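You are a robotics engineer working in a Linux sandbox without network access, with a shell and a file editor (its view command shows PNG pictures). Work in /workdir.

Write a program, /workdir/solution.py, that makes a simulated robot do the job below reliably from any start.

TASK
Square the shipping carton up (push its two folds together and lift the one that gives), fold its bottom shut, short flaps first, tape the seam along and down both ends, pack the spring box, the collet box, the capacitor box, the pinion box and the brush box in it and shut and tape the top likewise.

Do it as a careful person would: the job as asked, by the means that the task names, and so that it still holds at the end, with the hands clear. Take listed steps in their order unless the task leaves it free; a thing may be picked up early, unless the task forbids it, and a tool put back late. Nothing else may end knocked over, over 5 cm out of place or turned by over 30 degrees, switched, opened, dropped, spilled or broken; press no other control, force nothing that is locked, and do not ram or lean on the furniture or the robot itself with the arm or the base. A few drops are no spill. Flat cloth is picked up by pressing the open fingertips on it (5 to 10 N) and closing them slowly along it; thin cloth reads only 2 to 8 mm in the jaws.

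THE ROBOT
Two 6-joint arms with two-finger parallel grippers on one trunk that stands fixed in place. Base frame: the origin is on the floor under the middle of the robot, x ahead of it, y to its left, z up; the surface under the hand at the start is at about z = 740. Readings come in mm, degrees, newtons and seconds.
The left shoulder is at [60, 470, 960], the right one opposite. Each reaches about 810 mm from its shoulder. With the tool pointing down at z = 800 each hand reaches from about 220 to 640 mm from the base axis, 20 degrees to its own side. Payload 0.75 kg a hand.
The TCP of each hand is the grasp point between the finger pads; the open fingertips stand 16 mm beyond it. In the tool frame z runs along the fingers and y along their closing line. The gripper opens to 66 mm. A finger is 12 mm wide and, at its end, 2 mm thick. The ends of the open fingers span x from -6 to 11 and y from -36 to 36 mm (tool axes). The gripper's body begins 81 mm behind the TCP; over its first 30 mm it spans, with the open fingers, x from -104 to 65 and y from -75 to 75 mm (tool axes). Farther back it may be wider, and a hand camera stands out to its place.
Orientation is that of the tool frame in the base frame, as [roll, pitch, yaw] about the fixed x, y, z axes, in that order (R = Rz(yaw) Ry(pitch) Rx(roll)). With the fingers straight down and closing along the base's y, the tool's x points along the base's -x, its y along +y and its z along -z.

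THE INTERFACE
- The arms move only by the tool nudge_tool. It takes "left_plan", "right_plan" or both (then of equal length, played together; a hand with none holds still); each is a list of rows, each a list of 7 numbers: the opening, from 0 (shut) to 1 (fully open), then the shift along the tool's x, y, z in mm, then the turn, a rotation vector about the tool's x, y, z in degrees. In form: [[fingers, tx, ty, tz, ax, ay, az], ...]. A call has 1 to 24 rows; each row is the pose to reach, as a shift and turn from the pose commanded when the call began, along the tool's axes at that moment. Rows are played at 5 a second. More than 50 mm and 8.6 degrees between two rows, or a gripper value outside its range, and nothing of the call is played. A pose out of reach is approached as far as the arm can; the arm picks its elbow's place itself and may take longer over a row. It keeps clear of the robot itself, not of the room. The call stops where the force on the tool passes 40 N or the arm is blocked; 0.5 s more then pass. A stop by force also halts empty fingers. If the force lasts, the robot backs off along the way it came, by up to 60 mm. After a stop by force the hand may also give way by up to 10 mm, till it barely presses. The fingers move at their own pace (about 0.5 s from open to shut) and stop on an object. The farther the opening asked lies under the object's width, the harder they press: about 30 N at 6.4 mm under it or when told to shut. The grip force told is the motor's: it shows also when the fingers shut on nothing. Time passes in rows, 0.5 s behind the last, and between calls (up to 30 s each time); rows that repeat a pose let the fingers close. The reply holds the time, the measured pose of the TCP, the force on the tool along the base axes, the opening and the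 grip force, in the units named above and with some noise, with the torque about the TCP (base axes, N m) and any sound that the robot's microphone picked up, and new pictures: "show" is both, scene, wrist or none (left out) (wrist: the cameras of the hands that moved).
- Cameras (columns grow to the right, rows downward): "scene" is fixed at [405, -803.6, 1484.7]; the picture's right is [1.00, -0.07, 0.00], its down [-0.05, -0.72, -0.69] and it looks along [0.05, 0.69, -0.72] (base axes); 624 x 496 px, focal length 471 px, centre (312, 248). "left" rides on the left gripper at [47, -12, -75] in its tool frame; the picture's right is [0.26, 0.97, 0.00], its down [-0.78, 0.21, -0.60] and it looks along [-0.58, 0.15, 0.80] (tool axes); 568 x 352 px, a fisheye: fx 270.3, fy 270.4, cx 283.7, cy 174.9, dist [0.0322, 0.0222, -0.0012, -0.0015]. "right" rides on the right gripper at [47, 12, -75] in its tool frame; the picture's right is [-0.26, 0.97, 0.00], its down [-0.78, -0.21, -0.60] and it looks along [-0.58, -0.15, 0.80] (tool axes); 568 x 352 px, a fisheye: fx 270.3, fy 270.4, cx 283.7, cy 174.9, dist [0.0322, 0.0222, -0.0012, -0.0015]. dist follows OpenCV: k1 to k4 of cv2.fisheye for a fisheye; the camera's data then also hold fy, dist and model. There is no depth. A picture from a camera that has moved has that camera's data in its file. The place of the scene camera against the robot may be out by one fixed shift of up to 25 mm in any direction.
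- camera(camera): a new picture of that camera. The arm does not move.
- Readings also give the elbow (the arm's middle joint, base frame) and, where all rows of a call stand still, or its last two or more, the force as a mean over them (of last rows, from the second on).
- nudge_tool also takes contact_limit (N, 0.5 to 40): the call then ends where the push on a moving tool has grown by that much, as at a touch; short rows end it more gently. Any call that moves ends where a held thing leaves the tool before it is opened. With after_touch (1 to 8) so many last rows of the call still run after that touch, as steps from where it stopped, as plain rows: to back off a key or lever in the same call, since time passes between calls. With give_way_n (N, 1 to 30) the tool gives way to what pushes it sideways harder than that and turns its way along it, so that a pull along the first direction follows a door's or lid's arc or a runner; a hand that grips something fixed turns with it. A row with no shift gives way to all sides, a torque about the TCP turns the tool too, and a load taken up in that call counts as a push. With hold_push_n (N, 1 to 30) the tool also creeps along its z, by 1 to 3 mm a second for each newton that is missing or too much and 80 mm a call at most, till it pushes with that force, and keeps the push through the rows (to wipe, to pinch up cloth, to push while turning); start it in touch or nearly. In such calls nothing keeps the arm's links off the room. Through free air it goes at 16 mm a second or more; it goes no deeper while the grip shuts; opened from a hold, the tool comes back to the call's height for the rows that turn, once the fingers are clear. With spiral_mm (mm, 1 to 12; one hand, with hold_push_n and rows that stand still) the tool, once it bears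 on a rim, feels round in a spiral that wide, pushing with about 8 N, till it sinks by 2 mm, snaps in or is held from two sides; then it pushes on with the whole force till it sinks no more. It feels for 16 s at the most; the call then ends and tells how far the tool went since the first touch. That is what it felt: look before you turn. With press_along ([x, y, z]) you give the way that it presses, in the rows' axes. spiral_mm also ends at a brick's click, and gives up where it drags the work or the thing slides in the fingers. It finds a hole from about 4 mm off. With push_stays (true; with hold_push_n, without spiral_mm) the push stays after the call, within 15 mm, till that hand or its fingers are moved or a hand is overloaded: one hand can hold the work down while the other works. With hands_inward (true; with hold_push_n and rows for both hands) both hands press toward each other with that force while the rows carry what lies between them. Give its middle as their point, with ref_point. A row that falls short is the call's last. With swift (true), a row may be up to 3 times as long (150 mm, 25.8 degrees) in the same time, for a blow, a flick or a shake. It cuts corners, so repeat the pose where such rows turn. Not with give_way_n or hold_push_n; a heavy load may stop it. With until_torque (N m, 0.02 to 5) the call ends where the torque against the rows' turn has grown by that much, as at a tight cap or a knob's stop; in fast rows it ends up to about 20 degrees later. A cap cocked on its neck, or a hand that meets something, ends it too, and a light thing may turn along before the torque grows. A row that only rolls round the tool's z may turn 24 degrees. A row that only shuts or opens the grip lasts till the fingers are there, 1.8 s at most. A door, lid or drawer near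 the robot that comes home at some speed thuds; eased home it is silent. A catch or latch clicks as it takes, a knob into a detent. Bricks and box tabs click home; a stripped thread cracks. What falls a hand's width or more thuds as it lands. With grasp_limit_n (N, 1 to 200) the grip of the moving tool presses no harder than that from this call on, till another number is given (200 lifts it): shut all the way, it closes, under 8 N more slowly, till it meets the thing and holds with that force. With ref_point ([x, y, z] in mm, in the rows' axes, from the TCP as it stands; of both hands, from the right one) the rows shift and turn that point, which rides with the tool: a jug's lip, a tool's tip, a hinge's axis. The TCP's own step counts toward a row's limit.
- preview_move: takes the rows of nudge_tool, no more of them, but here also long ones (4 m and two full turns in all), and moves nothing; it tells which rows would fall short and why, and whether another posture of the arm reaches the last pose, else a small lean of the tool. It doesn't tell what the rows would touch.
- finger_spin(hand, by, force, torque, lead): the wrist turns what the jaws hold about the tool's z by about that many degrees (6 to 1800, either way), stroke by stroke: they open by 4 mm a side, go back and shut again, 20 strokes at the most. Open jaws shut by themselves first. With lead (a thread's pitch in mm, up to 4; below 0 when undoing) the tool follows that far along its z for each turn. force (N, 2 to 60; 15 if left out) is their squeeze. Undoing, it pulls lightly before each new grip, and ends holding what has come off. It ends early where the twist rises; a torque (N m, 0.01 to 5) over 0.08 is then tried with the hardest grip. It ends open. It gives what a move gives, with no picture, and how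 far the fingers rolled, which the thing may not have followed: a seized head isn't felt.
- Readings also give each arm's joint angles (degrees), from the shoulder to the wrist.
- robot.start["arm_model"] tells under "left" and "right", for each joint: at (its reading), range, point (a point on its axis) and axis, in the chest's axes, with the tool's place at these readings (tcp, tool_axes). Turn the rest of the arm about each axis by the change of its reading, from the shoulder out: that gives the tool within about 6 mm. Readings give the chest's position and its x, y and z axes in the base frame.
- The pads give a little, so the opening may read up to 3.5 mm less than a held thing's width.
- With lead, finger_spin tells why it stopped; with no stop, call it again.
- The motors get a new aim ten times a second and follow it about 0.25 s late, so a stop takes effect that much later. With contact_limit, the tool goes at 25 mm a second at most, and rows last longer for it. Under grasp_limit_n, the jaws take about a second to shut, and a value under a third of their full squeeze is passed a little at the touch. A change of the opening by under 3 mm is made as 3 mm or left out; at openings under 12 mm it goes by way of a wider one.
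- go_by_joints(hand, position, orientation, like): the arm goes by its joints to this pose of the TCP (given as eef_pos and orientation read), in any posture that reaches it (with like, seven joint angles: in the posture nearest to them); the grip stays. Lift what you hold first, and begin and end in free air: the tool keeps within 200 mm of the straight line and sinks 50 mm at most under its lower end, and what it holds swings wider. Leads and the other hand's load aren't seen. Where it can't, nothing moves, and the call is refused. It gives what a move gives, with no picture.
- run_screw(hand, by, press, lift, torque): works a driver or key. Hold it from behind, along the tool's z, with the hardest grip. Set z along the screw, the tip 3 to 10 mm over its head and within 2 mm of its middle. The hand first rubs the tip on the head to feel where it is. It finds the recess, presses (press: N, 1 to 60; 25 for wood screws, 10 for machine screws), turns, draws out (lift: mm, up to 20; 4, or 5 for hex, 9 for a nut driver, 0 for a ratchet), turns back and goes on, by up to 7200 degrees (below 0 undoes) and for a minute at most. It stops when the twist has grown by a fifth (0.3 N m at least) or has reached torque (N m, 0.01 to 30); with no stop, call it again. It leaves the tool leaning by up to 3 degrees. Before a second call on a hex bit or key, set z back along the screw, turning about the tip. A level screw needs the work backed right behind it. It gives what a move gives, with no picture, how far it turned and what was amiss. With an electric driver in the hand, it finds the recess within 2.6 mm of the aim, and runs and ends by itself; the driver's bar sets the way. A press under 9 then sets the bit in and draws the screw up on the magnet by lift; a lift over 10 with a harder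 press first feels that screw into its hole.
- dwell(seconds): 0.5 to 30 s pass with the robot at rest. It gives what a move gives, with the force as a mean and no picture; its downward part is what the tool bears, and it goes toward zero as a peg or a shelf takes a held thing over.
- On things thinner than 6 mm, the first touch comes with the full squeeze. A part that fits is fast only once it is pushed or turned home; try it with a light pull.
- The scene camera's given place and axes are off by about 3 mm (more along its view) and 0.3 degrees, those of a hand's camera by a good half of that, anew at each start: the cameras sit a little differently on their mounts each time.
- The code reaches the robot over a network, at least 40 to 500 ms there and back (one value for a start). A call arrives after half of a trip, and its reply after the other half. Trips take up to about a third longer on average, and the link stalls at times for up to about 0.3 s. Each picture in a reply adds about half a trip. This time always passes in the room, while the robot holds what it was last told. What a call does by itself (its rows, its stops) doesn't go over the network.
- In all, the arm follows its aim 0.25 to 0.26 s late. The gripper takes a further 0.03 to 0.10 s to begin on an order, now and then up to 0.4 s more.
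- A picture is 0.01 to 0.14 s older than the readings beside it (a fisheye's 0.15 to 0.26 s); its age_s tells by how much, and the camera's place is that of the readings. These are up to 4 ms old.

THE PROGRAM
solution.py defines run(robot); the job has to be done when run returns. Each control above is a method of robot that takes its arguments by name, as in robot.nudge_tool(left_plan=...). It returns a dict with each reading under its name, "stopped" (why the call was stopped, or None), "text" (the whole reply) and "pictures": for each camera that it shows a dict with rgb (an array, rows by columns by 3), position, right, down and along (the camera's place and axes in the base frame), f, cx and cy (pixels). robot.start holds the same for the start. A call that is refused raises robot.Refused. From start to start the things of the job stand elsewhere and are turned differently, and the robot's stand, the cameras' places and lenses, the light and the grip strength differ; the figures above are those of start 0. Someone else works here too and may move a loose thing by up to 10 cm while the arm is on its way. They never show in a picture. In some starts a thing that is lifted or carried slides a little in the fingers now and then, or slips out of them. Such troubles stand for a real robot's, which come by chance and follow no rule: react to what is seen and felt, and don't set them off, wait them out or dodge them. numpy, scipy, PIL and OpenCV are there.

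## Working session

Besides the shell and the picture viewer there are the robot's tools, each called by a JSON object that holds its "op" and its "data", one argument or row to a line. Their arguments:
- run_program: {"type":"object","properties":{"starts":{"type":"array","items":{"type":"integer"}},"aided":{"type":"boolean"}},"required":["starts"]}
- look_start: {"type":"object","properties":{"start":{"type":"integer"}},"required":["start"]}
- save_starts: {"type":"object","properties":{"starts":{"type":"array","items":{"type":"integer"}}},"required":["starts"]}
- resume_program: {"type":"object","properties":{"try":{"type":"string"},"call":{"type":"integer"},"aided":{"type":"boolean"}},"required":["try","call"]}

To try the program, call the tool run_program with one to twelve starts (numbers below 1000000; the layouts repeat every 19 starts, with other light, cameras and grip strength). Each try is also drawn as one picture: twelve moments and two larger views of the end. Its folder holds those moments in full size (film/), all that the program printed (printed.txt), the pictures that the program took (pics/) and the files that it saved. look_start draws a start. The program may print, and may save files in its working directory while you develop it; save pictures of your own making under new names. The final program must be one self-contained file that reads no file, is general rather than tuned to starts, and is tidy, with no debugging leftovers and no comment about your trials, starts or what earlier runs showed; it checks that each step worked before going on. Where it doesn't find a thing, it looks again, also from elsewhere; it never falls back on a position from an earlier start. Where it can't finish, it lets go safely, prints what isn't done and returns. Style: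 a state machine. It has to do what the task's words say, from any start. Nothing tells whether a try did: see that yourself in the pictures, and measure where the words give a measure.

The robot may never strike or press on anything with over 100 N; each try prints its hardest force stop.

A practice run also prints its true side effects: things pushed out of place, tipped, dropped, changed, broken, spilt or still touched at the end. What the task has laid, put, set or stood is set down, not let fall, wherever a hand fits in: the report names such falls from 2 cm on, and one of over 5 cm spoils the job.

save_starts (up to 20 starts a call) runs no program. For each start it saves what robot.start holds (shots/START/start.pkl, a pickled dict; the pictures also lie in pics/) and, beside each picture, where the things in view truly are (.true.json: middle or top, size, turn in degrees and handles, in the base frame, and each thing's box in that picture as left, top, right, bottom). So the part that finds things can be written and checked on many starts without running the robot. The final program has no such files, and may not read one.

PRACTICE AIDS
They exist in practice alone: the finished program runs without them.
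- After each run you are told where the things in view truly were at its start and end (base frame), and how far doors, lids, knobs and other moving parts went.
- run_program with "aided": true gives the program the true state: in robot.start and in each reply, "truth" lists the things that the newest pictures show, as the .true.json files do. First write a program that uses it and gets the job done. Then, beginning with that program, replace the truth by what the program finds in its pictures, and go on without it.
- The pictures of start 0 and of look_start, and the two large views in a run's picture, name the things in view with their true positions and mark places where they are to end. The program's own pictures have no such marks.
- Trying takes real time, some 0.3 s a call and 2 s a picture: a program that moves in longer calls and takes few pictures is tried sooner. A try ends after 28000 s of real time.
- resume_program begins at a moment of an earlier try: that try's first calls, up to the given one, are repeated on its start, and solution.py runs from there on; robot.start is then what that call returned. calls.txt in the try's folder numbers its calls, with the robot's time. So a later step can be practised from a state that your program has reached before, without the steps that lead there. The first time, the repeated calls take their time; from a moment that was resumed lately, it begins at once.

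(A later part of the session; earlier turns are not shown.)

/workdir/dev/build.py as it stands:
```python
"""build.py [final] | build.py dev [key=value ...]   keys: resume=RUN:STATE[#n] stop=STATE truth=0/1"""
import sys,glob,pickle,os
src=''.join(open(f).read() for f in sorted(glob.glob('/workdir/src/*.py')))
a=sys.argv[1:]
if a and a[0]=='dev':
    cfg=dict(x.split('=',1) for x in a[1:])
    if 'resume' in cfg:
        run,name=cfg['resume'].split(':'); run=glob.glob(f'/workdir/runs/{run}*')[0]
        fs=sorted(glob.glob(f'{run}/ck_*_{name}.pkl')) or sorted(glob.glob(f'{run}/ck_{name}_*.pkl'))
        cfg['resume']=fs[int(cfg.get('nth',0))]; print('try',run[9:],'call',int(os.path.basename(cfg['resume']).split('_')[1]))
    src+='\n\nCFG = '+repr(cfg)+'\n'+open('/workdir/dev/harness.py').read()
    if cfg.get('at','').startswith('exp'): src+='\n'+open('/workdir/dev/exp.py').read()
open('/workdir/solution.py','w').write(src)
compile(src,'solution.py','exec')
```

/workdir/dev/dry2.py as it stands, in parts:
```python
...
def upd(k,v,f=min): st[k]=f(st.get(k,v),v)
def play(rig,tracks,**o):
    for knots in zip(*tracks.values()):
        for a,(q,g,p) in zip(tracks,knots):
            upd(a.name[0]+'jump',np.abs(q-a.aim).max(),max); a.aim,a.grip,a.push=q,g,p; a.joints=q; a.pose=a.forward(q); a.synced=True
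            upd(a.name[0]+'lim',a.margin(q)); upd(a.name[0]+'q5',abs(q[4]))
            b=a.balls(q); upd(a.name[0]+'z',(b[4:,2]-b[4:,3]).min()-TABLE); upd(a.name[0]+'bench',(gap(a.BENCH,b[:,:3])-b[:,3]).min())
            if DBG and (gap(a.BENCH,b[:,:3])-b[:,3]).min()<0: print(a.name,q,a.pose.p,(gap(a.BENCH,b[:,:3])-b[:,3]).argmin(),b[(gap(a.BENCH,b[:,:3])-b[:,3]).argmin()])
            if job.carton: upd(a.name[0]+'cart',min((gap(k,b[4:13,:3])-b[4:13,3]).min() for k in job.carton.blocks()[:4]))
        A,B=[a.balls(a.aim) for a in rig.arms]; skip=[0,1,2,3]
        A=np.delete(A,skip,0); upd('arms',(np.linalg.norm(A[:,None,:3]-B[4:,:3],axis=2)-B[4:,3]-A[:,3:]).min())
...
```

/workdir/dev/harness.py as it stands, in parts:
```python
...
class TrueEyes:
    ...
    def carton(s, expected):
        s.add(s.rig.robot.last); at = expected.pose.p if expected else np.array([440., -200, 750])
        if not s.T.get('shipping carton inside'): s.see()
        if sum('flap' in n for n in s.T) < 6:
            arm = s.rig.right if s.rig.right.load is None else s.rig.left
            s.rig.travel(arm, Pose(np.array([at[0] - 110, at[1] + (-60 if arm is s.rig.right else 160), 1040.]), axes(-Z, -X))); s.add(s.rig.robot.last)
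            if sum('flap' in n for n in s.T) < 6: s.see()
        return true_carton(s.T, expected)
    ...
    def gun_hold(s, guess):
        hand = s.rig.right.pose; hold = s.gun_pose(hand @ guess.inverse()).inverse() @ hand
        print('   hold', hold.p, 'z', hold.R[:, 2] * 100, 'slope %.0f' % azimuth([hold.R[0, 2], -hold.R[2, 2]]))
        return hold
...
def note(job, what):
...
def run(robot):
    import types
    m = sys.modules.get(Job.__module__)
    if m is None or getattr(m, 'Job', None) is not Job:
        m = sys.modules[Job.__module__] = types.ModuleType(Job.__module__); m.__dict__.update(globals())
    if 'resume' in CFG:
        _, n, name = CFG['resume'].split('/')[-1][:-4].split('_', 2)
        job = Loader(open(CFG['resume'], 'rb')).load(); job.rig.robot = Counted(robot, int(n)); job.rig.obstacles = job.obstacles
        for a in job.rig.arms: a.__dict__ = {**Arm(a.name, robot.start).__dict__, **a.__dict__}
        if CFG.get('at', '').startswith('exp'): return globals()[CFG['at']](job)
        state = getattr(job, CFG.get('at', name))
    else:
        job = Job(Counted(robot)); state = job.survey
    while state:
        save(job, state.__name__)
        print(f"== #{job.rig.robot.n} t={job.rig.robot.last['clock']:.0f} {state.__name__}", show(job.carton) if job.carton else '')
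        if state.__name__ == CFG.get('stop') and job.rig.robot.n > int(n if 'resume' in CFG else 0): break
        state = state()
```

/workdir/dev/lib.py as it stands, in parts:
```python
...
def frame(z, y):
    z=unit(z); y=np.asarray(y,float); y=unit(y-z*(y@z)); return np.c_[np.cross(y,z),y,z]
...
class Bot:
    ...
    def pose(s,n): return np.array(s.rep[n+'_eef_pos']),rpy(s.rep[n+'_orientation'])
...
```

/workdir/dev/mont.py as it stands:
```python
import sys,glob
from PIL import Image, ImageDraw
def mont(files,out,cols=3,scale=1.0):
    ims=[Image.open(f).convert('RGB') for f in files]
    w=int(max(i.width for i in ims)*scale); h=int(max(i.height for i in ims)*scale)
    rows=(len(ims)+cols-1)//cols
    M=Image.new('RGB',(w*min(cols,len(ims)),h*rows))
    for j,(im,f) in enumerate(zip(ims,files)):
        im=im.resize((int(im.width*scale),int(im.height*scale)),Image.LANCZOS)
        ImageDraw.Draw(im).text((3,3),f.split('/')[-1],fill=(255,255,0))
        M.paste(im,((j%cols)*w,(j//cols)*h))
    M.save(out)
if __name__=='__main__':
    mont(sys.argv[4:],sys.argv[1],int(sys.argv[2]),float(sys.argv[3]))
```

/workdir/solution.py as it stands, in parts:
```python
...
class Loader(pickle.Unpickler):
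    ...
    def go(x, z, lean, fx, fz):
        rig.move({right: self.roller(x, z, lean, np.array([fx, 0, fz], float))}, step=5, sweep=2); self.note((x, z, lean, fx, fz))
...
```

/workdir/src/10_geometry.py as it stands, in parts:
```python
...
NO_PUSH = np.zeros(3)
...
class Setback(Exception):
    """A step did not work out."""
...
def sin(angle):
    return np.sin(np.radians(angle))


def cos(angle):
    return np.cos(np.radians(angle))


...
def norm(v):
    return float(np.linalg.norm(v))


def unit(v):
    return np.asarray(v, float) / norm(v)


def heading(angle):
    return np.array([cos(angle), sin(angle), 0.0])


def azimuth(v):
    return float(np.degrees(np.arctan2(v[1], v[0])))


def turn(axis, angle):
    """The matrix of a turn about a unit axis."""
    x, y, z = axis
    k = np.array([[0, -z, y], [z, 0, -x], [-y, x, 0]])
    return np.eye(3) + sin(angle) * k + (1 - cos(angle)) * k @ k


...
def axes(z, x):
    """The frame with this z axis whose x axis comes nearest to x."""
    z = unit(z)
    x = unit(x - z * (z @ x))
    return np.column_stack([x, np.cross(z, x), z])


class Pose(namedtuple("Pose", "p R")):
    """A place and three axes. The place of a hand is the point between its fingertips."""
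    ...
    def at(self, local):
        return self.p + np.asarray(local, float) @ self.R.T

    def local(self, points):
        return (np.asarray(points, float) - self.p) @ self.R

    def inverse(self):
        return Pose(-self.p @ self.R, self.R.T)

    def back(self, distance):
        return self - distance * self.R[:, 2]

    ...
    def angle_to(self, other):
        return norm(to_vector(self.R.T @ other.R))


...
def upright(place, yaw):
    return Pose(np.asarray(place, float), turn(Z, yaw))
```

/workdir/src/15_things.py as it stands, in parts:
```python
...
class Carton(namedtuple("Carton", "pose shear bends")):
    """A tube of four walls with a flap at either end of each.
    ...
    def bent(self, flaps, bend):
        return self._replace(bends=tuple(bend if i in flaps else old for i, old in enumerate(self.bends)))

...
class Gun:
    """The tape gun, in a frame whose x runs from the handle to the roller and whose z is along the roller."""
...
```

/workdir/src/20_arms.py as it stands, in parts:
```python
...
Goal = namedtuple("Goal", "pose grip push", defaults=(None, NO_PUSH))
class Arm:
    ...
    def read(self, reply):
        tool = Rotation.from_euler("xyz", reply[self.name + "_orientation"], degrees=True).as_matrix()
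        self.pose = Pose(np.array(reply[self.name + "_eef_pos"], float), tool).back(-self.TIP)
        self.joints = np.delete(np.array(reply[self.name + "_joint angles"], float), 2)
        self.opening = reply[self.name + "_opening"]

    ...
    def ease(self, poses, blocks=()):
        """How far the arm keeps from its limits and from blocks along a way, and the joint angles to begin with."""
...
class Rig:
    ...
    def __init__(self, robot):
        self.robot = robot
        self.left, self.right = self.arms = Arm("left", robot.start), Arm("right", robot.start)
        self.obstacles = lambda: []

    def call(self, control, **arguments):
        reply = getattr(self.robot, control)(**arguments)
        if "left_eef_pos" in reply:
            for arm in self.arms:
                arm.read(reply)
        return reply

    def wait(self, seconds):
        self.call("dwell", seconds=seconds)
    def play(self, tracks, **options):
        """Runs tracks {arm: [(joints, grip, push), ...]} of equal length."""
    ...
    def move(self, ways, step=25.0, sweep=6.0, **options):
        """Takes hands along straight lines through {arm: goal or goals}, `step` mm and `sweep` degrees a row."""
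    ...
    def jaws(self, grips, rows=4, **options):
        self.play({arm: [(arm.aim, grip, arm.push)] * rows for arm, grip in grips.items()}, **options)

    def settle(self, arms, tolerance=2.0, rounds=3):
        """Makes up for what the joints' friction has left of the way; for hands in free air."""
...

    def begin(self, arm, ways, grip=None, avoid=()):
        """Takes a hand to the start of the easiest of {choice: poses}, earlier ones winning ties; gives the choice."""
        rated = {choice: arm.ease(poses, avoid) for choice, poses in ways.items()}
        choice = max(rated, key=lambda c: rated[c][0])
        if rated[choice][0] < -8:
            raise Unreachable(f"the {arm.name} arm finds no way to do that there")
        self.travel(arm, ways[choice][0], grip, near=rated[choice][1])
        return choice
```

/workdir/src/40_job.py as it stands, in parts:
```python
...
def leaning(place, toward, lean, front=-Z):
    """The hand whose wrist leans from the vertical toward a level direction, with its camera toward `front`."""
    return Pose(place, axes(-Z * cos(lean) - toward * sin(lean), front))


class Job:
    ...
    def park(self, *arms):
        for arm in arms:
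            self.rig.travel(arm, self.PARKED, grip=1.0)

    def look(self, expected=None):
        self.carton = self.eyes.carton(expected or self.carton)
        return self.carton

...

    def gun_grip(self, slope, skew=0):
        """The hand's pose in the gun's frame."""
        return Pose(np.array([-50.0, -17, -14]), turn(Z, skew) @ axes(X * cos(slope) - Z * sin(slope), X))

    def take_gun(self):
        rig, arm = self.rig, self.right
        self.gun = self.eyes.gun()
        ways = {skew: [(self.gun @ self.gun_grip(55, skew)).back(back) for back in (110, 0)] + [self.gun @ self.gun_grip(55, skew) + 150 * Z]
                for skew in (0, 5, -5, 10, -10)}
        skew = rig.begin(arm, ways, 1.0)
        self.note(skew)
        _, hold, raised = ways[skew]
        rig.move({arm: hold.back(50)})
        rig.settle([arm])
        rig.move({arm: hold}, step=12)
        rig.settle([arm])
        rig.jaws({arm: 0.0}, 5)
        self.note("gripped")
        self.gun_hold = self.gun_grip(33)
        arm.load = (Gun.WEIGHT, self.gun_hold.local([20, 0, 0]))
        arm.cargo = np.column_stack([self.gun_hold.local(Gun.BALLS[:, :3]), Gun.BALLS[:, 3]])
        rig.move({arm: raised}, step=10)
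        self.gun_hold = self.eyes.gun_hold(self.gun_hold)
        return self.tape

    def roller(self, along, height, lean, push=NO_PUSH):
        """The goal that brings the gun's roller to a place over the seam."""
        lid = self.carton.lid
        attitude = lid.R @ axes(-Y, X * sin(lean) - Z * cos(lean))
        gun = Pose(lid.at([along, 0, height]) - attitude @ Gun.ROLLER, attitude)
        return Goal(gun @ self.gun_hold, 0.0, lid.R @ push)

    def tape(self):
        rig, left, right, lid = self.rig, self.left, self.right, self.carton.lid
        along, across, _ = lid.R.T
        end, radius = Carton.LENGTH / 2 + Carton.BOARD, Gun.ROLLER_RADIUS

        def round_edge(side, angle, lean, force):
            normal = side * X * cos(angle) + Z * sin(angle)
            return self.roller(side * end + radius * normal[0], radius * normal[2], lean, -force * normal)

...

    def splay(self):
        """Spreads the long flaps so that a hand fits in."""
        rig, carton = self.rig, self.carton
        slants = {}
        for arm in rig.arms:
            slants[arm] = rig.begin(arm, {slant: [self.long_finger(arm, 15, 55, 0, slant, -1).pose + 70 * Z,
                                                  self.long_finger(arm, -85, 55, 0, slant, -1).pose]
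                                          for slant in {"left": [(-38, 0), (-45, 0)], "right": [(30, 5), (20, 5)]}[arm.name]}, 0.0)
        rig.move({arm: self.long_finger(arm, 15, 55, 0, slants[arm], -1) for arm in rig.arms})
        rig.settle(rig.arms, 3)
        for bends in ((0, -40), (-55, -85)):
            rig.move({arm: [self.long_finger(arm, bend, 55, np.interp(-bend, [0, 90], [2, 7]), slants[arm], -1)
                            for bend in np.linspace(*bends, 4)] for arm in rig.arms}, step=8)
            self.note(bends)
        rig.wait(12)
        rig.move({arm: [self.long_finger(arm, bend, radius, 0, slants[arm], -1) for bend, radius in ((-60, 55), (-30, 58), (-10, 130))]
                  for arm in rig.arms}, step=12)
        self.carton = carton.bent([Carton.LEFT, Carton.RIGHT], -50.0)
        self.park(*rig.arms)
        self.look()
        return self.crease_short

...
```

View /workdir/view/a.png

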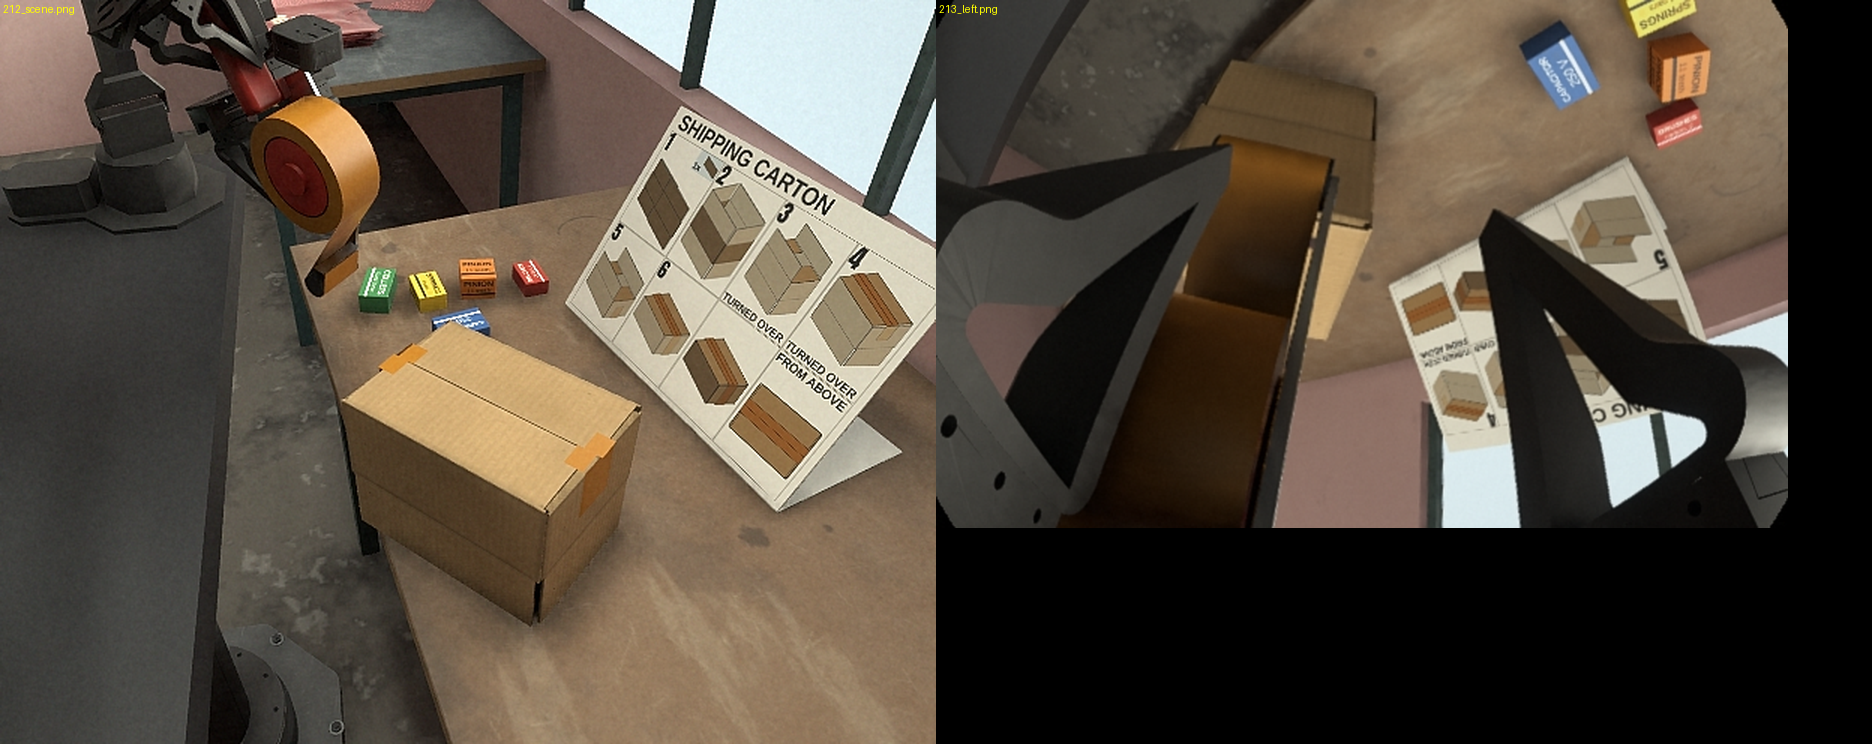

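```bash
cd /workdir && ls runs/069_start18/pics/*.png | wc -l; python dev/mont.py view/a.png 3 1.0 $(ls runs/069_start18/pics/*right.png | sed -n '1p;2p;3p;5p;8p;10p;12p;15p;17p')
```

```text
20
```

View /workdir/view/a.png

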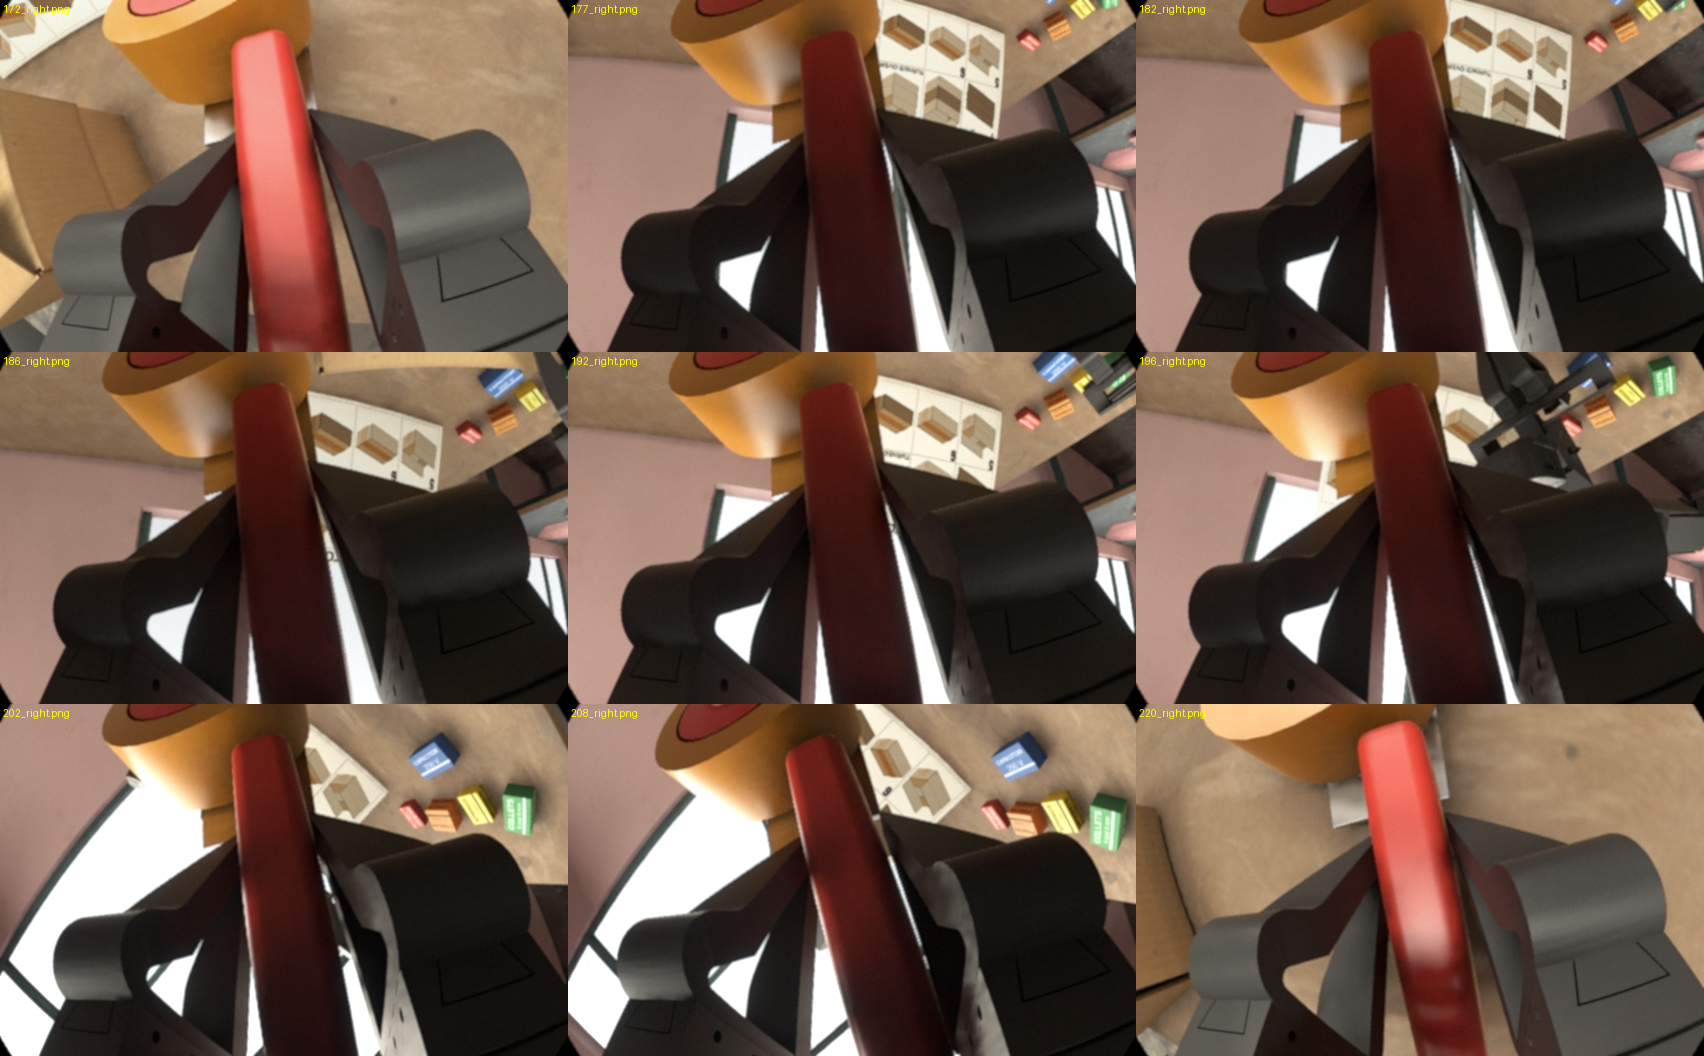

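```bash
cd /workdir && cat > dev/exp.py <<'E'
def exp(self):
    rig, left, right, lid = self.rig, self.left, self.right, self.carton.lid
    rig.begin(right, {0: [self.roller(130, 70, 12).pose, self.roller(0, 12, 12).pose, self.roller(-126, -55, 52).pose]})
    self.gun_hold = self.eyes.gun_hold(self.gun_hold)
    right.contact = self.gun_hold.local(Gun.ROLLER)
    press = leaning(lid.at([-75, 0, 0]), lid.R @ heading(150), 45)
    rig.begin(left, {0: [press + 95 * Z, press]}, 1.0)
    rig.move({left: [press + 55 * Z, Goal(press + 35 * Z, push=-7 * Z), Goal(press, push=-22 * Z)]}, step=8)
    def g(x, y, z, f):
        a = self.roller(x, z, 12, -f * Z); return a._replace(pose=a.pose + y * lid.R[:, 1])
    for x, y, f in ((100, 0, 2), (100, 0, 3.5), (100, 0, 5), (100, 0, 6.5), (50, 17, 8), (50, 14, 8), (50, 11, 8), (50, 8, 8), (10, -14, 8), (10, -11, 8), (10, -8, 8), (100, 0, 8)):
        rig.move({right: g(x, y, 24, 0)}, step=12); rig.settle([right])
        rig.move({right: [g(x, y, 12, 0), g(x, y, 12, f)]}, step=5)
        rig.move({right: g(x - 32, y, 12, f)}, step=5); self.note((x, y, f))
        rig.move({right: g(x - 32, y, 24, 0)}, step=8)
    rig.move({right: g(130, 0, 70, 0)}); self.note('end')
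    rig.call('camera', camera='scene'); rig.move({right: g(60, 0, 24, 0)}); rig.call('camera', camera='left')
E
python dev/build.py dev resume=069:tape at=exp arms=r
```

```text
try runs/069_start18 call 128
```

{"op": "resume_program", "data": {
  "try": "runs/069_start18",
  "call": 128,
  "aided": true
}}

```text
start 18: the program ran to its end; ended at 607 s after 70 calls; force stops 0; side effects: sp carton front bottom is still touched; sp gun is still touched; picture: runs/072_start18/film.png
truly, at the start (base frame, mm): shipping carton middle [463.0, -45.0, 742.0], turned -90.0 degrees; spring box middle [440.0, 269.0, 753.0], turned -82.0 degrees; shipping carton inside top [421.0, -45.0, 818.0], turned -90.0 degrees; collet box middle [370.0, 283.0, 755.0], turned -106.0 degrees; capacitor box middle [462.0, 148.0, 756.0], turned -169.0 degrees; pinion box middle [515.0, 281.0, 758.0], turned -7.0 degrees; brush box middle [593.0, 277.0, 752.0], turned 98.0 degrees; shipping carton front bottom flap middle [377.0, -44.0, 742.0], turned to 0.0 degrees (shut 90.0, open 0.0); shipping carton back bottom flap middle [376.0, -194.0, 751.0], turned to 0.0 degrees (shut 90.0, open 0.0); shipping carton left bottom flap middle [381.0, -9.0, 748.0], turned to 0.0 degrees (shut 90.0, open 0.0); shipping carton right bottom flap middle [380.0, -229.0, 744.0], turned to -0.0 degrees (shut 90.0, open 0.0); shipping carton left wall middle [463.0, -10.0, 748.0], turned to 2.0 degrees (shut 90.0, open 0.0); shipping carton back wall middle [462.0, -195.0, 751.0], turned to 178.0 degrees (shut 90.0, open 0.0); shipping carton right wall middle [462.0, -230.0, 744.0], turned to 2.0 degrees (shut 90.0, open 0.0); shipping carton front top flap middle [550.0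, -45.0, 742.0], turned to 0.0 degrees (shut 90.0, open 0.0); shipping carton left top flap middle [546.0, -10.0, 748.0], turned to 0.0 degrees (shut 90.0, open 0.0)
truly, at the end (base frame, mm): shipping carton middle [387.0, -188.0, 864.0], turned -48.0 degrees; spring box middle [440.0, 269.0, 753.0], turned -82.0 degrees; shipping carton inside top [444.0, -136.0, 906.0], turned -48.0 degrees; collet box middle [370.0, 283.0, 755.0], turned -106.0 degrees; capacitor box middle [470.0, 166.0, 756.0], turned -168.0 degrees; pinion box middle [515.0, 281.0, 758.0], turned -7.0 degrees; brush box middle [593.0, 277.0, 752.0], turned 98.0 degrees; shipping carton left bottom flap middle [395.0, -84.0, 908.0], turned to 90.1 degrees (shut 90.0, open 0.0); shipping carton left wall middle [370.0, -55.0, 864.0], turned to 88.1 degrees (shut 90.0, open 0.0); red tape gun middle [501.0, -200.0, 1082.0], turned -52.0 degrees; shipping carton front bottom flap middle [415.0, -162.0, 912.0], turned to 90.3 degrees (shut 90.0, open 0.0); shipping carton back bottom flap middle [475.0, -114.0, 912.0], turned to 90.3 degrees (shut 90.0, open 0.0); shipping carton back wall middle [504.0, -88.0, 864.0], turned to 91.9 degrees (shut 90.0, open 0.0); shipping carton left top flap middle [370.0, -55.0, 781.0], turned to -1.0 degrees (shut 90.0, open 0.0); shipping carton right bottom flap middle [496.0, -192.0, 908.0], turned to 90.3 degrees (shut 90.0, open 0.0); shipping carton front top flap middle [387.0, -188.0, 778.0], turned to 0.1 degrees (shut 90.0, open 0.0)
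truly, parts that move: shipping carton front bottom flap turns from 90 (shut) to 0 (open) degrees: 0 at the start, 0 to 90.4 on the way, 90.3 at the end; shipping carton back bottom flap turns from 90 (shut) to 0 (open) degrees: 0 at the start, 0 to 90.3 on the way, 90.3 at the end; shipping carton left bottom flap turns from 90 (shut) to 0 (open) degrees: 0 at the start, 0 to 90.1 on the way, 90.1 at the end; shipping carton right bottom flap turns from 90 (shut) to 0 (open) degrees: -0 at the start, -0 to 90.3 on the way, 90.3 at the end; shipping carton left wall turns from 90 (shut) to 0 (open) degrees: 2 at the start, 2 to 88.1 on the way, 88.1 at the end; shipping carton back wall turns from 90 (shut) to 0 (open) degrees: 178 at the start, 91.9 to 178 on the way, 91.9 at the end; shipping carton right wall turns from 90 (shut) to 0 (open) degrees: 2 at the start, 2 to 88.1 on the way, 88.1 at the end; shipping carton front top flap turns from 90 (shut) to 0 (open) degrees: 0 at the start, 0 to 1.1 on the way, 0.1 at the end
   hold [-52.9 -17.  -13.3] z [ 84.5   1.9 -53.5] slope 32
#139 (100, 0, 2) r[ 0 -1  1]o22 C[ 445 -138  864] y-48 t0 w88 b90/89/90/90 roller[71 -2 13] lean12
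#144 (100, 0, 3.5) r[ 5 -3  0]o22 C[ 445 -138  864] y-48 t0 w88 b90/90/90/90 roller[75  0 11] lean12 rip rip
#148 (100, 0, 5) r[ 4 -4 -1]o22  roller[75 -2 11] lean12 rip rip
#152 (100, 0, 6.5) r[ 5 -4 -1]o22  roller[75 -1 11] lean12 rip rip
#157 (50, 17, 8) r[ 3 -3  0]o22  roller[24 13 11] lean12 rip
#162 (50, 14, 8) r[ 2 -7  0]o22  roller[27  7 12] lean13 rip rip
#166 (50, 11, 8) r[ 0 -7  0]o22  roller[25  1 12] lean12 rip rip
#170 (50, 8, 8) r[ 1 -7  0]o22  roller[27  0 12] lean13 rip rip
#175 (10, -14, 8) r[ 0 -5  0]o22  roller[-15 -22  11] lean13
#181 (10, -11, 8) r[ 4 -5  0]o22  roller[-13 -15  11] lean13 rip
#188 (10, -8, 8) r[ 0 -5  0]o22  roller[-16 -17  11] lean12
#193 (100, 0, 8) r[ 3 -5 -1]o22  roller[74 -4 11] lean12 snap, rip rip
#195 end r[-1 -1  0]o22  roller[129  -2  70] lean12
```

```bash
cd /workdir && python dev/mont.py view/a.png 2 1.5 $(ls runs/072_start18/pics/*.png | tail -2)
```

```text
(no output)
```

View /workdir/view/a.png

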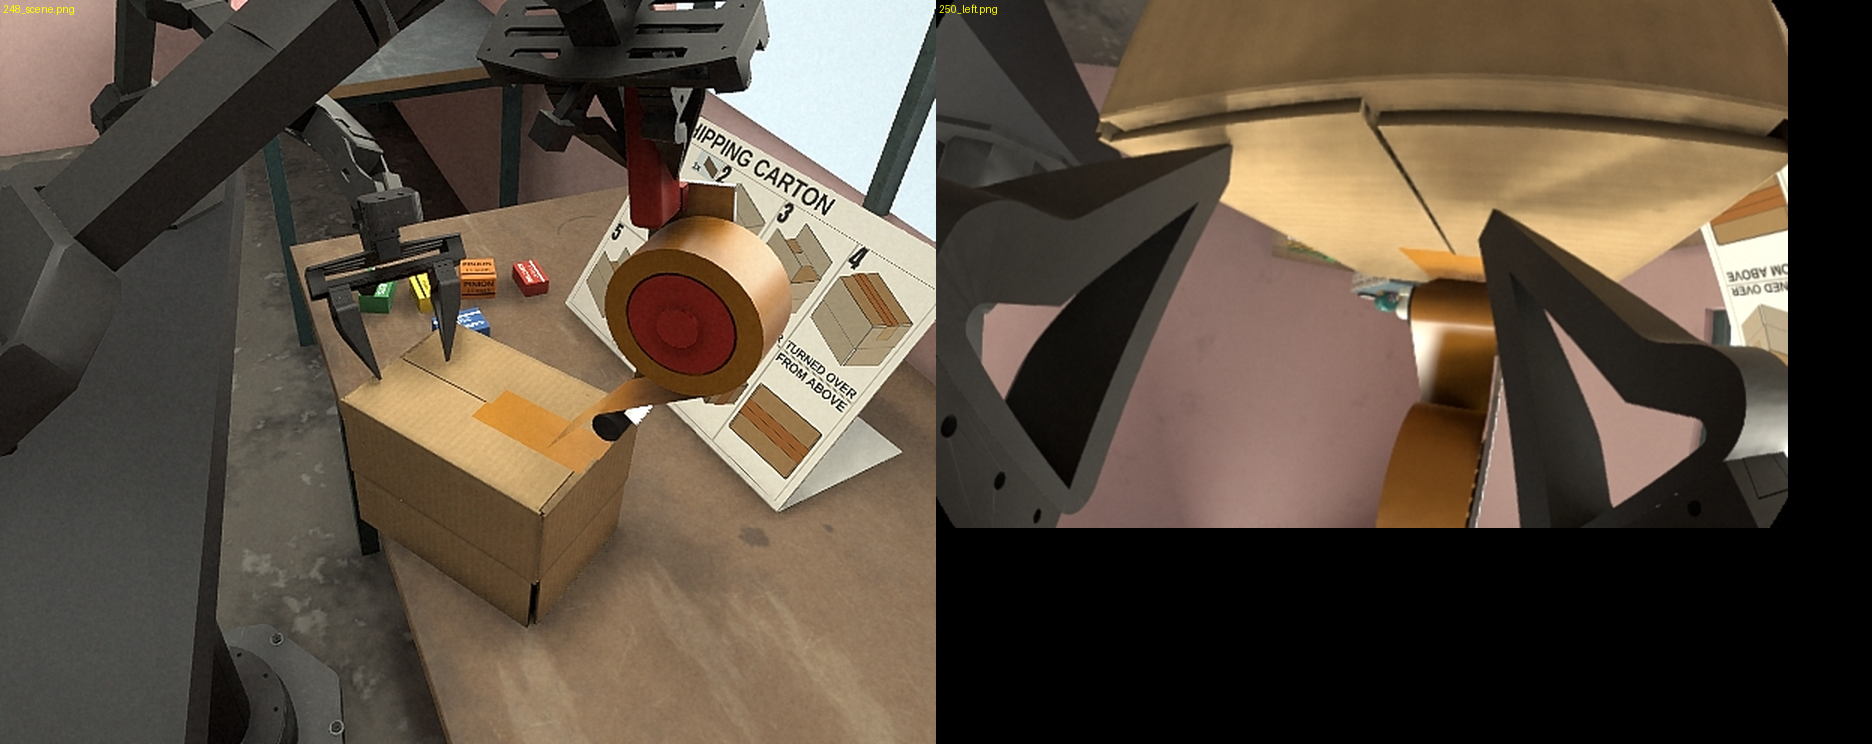

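```bash
cd /workdir
python - <<'E'
s=open('src/20_arms.py').read()
s=s.replace("""        self.obstacles = lambda: []
""","""        self.obstacles = lambda: []
        self.rips = 0
""")
s=s.replace("""            for arm in self.arms:
                arm.read(reply)
        return reply
""","""            for arm in self.arms:
                arm.read(reply)
        self.rips += sum(line.count("rip") for line in reply["text"].splitlines() if line.startswith("heard"))
        return reply
""")
open('src/20_arms.py','w').write(s)
s=open('src/40_job.py').read()
a=s.index("    def gun_grip(self"); b=s.index("    def splay(self):")
s=s[:a]+'''    def gun_grip(self, slope, skew=0):
        """The hand's pose in the gun's frame."""
        return Pose(np.array([-50.0, -17, -10]), turn(Z, skew) @ axes(X * cos(slope) - Z * sin(slope), X))

    def hold_gun(self, hold):
        """Notes how the hand lies in the gun's frame, or that it has let go."""
        arm, self.gun_hold = self.right, hold
        if hold is None:
            arm.load, arm.contact, arm.cargo = None, np.zeros(3), np.zeros((0, 4))
        else:
            arm.load, arm.contact = (Gun.WEIGHT, hold.local([20, 0, 0])), hold.local(Gun.ROLLER)
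            arm.cargo = np.column_stack([hold.local(Gun.BALLS[:, :3]), Gun.BALLS[:, 3]])

    def take_gun(self):
        rig, arm = self.rig, self.right
        self.gun = self.eyes.gun()
        ways = {skew: [(self.gun @ self.gun_grip(55, skew)).back(back) for back in (110, 0)] + [self.gun @ self.gun_grip(55, skew) + 150 * Z]
                for skew in (0, 5, -5, 10, -10)}
        skew = rig.begin(arm, ways, 1.0, enough=4)
        self.note(skew)
        _, hold, raised = ways[skew]
        rig.move({arm: hold.back(50)})
        rig.settle([arm])
        rig.move({arm: hold}, step=12)
        rig.settle([arm])
        rig.jaws({arm: 0.0}, 5)
        self.note("gripped")
        self.hold_gun(self.gun_grip(33))
        rig.move({arm: raised}, step=10)
        self.hold_gun(self.eyes.gun_hold(self.gun_hold))
        return self.tape

    def roller(self, place, lean, push=NO_PUSH):
        """The goal that brings the gun's roller to a place in the lid's frame."""
        lid = self.carton.lid
        attitude = lid.R @ axes(-Y, X * sin(lean) - Z * cos(lean))
        gun = Pose(lid.at(place) - attitude @ Gun.ROLLER, attitude)
        return Goal(gun @ self.gun_hold, 0.0, lid.R @ push)

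    def stroke(self, start, end, normal, lean, force):
        """Rolls tape on between two places on a face; where the tape is not heard to run, it tries beside that."""
        rig, arm = self.rig, self.right
        places = np.linspace(start, end, int(norm(np.subtract(end, start)) / 38) + 2) + Gun.ROLLER_RADIUS * normal
        push = 2 * unit(np.subtract(end, start)) - force * normal
        done = 0
        for shift, press in ((0, 0), (0, 5), (13, 3), (-13, 3), (24, 3), (-24, 3)):
            offset = (self.seam_shift + shift) * Y
            done = max(done - 1, 0)
            rig.move({arm: self.roller(places[done] + offset + 15 * normal, lean)}, step=12)
            rig.settle([arm])
            offset = offset - press * normal
            rig.move({arm: [self.roller(places[done] + offset, lean), self.roller(places[done] + offset, lean, -force * normal)]}, step=5)
            self.note("pressed")
            for place in places[done + 1:]:
                rips = rig.rips
                rig.move({arm: self.roller(place + offset, lean, push)}, step=5)
                self.note("rolled")
                if rig.rips == rips:
                    break
                done += 1
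            rig.move({arm: self.roller(place + offset + (press + 15) * normal, lean)}, step=8)
            if done == len(places) - 1:
                self.seam_shift += shift
                return
        raise Setback("the tape does not take")

    def tape(self):
        rig, left, right, lid = self.rig, self.left, self.right, self.carton.lid
        end = Carton.LENGTH / 2 + Carton.BOARD
        way = [self.roller(*goal) for goal in (([end + 40, 0, 75], 8), ([end + 30, 0, -55], 8), ([0, 0, 12], 12),
                                               ([-end, 0, 12], 12), ([-end - 30, 0, -55], 55))]
        rig.begin(right, {0: [goal.pose for goal in way]})
        self.hold_gun(self.eyes.gun_hold(self.gun_hold))
        self.seam_shift = 0
        press = leaning(lid.at([-65, 0, 0]), lid.R @ heading(150), 45)
        rig.begin(left, {0: [press + 95 * Z, press]}, 1.0)
        rig.move({left: [press + 55 * Z, Goal(press + 35 * Z, push=-7 * Z), Goal(press, push=-20 * Z)]}, step=8)
        self.note("held")
        self.stroke([end, 0, -56], [end, 0, 0], X, 8, 7)
        rig.move({right: self.roller([end + 25, self.seam_shift, 28], 10)}, step=12)
        self.stroke([end - 10, 0, 0], [5, 0, 0], Z, 12, 6)
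        aside = leaning(lid.at([-10, 58, 0]), lid.R @ heading(135), 45)
        rig.move({left: [Goal(press + 25 * Z), Goal(aside + 25 * Z, 0.0), Goal(aside, push=-16 * Z)]}, step=12)
        self.note("aside")
        self.stroke([20, 0, 0], [-end - 2, 0, 0], Z, 12, 6)
        rig.move({right: self.roller([-end - 35, self.seam_shift, 25], 55)}, step=12, sweep=4)
        self.stroke([-end, 0, -6], [-end, 0, -58], -X, 55, 7)
        rig.move({right: [self.roller([-end - 60, 0, -50], 50), self.roller([-end - 90, 0, 50], 30)]}, step=12)
        self.note("cut")
        rig.move({left: aside + 100 * Z})
        self.carton = self.carton.bent([Carton.LEFT, Carton.RIGHT], 90.0)
        self.taped += 1
        self.park(left)
        return self.put_gun

    def put_gun(self):
        rig, arm = self.rig, self.right
        ways = {skew: [self.gun_home @ self.gun_grip(55, skew) + 150 * Z, self.gun_home @ self.gun_grip(55, skew)]
                for skew in (0, 5, -5, 10, -10)}
        _, down = ways[rig.begin(arm, ways, enough=4)]
        self.hold_gun(self.eyes.gun_hold(self.gun_hold))
        rig.move({arm: down + 3 * Z}, step=8)
        self.note("down")
        self.hold_gun(None)
        rig.move({arm: down}, step=5)
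        rig.jaws({arm: 0.8})
        rig.move({arm: down.back(110)}, step=15)
        self.gun = self.gun_home
        self.park(arm)
        self.gun = self.eyes.gun()
        self.note((self.gun_home.inverse() @ self.gun).p.round().tolist() + [round(self.gun_home.angle_to(self.gun))])
        self.look()
        return self.turn_over if self.taped == 1 else None

    def turn_over(self):
        """Squeezes the carton between both hands at its ends and rolls it onto its bottom."""
        rig, carton = self.rig, self.carton
        rest = Carton.ON_BOTTOM - Carton.ON_FLAPS
        turning = [(0, 0, carton.yaw, 40), (0, 0, carton.yaw / 2 - 45, 28), (0, 0, -90, 12)]
        rolling = [(50, 0, -90, 5), (70, 45, -90, 0), (70, 90, -90, 0), (60, 135, -90, 10), (20, 180, -90, 20),
                   (rest + 12, 180, -90, 25), (rest, 180, -90, 25)]

        def hand(arm, stage, sense, facing, extra=0.0):
            rise, roll, yaw, dip = stage
            side = self.sides[arm]
            body = upright(carton.pose.p + rise * Z, yaw) @ Pose(np.zeros(3), turn(X, sense * roll))
            tool = axes(-side * X * cos(dip * cos(roll)) - Z * sin(dip * cos(roll)), facing * Z)
            return body @ Pose(np.array([side * (115 + extra), 0, -11]), tool)

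        def way(arm, sense, facing):
            return [hand(arm, turning[0], sense, facing, 25) + 30 * Z] + [hand(arm, stage, sense, facing) for stage in turning + rolling]

        sense = max((1, -1), key=lambda s: min(max(arm.ease(way(arm, s, f))[0] for f in (1, -1)) for arm in rig.arms))
        facings = {arm: rig.begin(arm, {f: way(arm, sense, f) for f in (1, -1)}, 1.0) for arm in rig.arms}
        self.note((sense, list(facings.values())))

        def goals(stages, force, extra=0.0):
            return {arm: [Goal(hand(arm, stage, sense, facings[arm], extra), push=-force * side * heading(stage[2])) for stage in stages]
                    for arm, side in self.sides.items()}

        rig.move(goals(turning[:1], 0, 18))
        rig.settle(rig.arms, 3)
        rig.move(goals(turning[:1], 3), step=6)
        self.note("touched")
        rig.move(goals(turning[1:], 3), step=10)
        self.note("turned")
        rig.move(goals(turning[-1:], 0, 12), step=6)
        rig.settle(rig.arms, 3)
        rig.move(goals(turning[-1:], 11), step=6)
        self.note("squeezed")
        for stage in rolling:
            rig.move(goals([stage], 11), step=10, sweep=5)
            self.note(stage)
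        rig.move(goals(rolling[-1:], 0, 30), step=6)
        rig.move({arm: arm.target + 120 * Z for arm in rig.arms})
        self.carton = Carton(upright(carton.pose.p + rest * Z, -90), 90.0, (0.0,) * 4 + (90.0,) * 4)
        self.park(*rig.arms)
        self.look()
        return self.place

'''+s[b:]
open('src/40_job.py','w').write(s)
s=open('src/20_arms.py').read()
s=s.replace("def begin(self, arm, ways, grip=None, avoid=()):","def begin(self, arm, ways, grip=None, avoid=(), enough=25):")
s=s.replace("choice = max(rated, key=lambda c: rated[c][0])","choice = max(rated, key=lambda c: min(rated[c][0], enough))")
open('src/20_arms.py','w').write(s)
s=open('dev/harness.py').read()
s=s.replace("""        for a in job.rig.arms: a.__dict__""","""        job.rig.__dict__.setdefault('rips', 0)
        for a in job.rig.arms: a.__dict__""")
s=s.replace("""lean{azimuth([-g.R[2, 0], g.R[0, 0]]):.0f}\"""","""lean{azimuth([-g.R[2, 0], g.R[0, 0]]):.0f}\"
            h = (c.lid @ g).inverse() @ job.right.pose; out += f" hold{h.p.round().astype(int)} s{azimuth([h.R[0, 2], -h.R[2, 2]]):.0f}\"""")
open('dev/harness.py','w').write(s)
s=open('dev/dry2.py').read()
s=s.replace("def play(rig,tracks,**o):\n","def play(rig,tracks,**o):\n    rig.rips+=1\n")
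open('dev/dry2.py','w').write(s)
E
cd dev && python dry2.py 18 | tail -12; cd .. && python dev/build.py dev resume=068:take_gun stop=crease_short
```

```text
survey         []
open_up       llim=21 []
stand_up      rbench=18 rlim=17 rq5=29 [(35, 20, -55, 1)]
square_up     arms=0 llim=19 lq5=29 rlean=9 rlim=18 [[(44, 1), (0, 1)]]
crease_short  rlim=18 [(24, 0, -1), (-24, 16, 1)]
fold_short    llim=16 rlean=8 rlim=9 []
fold_long     lcart=18 llim=24 lq5=24 [[(-50, 15), (25, 25)], (0.0, 30)]
take_gun      rq5=18 rz=-61 [10]
tape          arms=5 llean=10 llim=8 rlim=20 []
put_gun       rlim=21 rq5=18 rz=-68 [[0.0, 0.0, 0.0, 0]]
18 turn_over FAIL the left arm finds no way to do that there
try runs/068_start18 call 117
```

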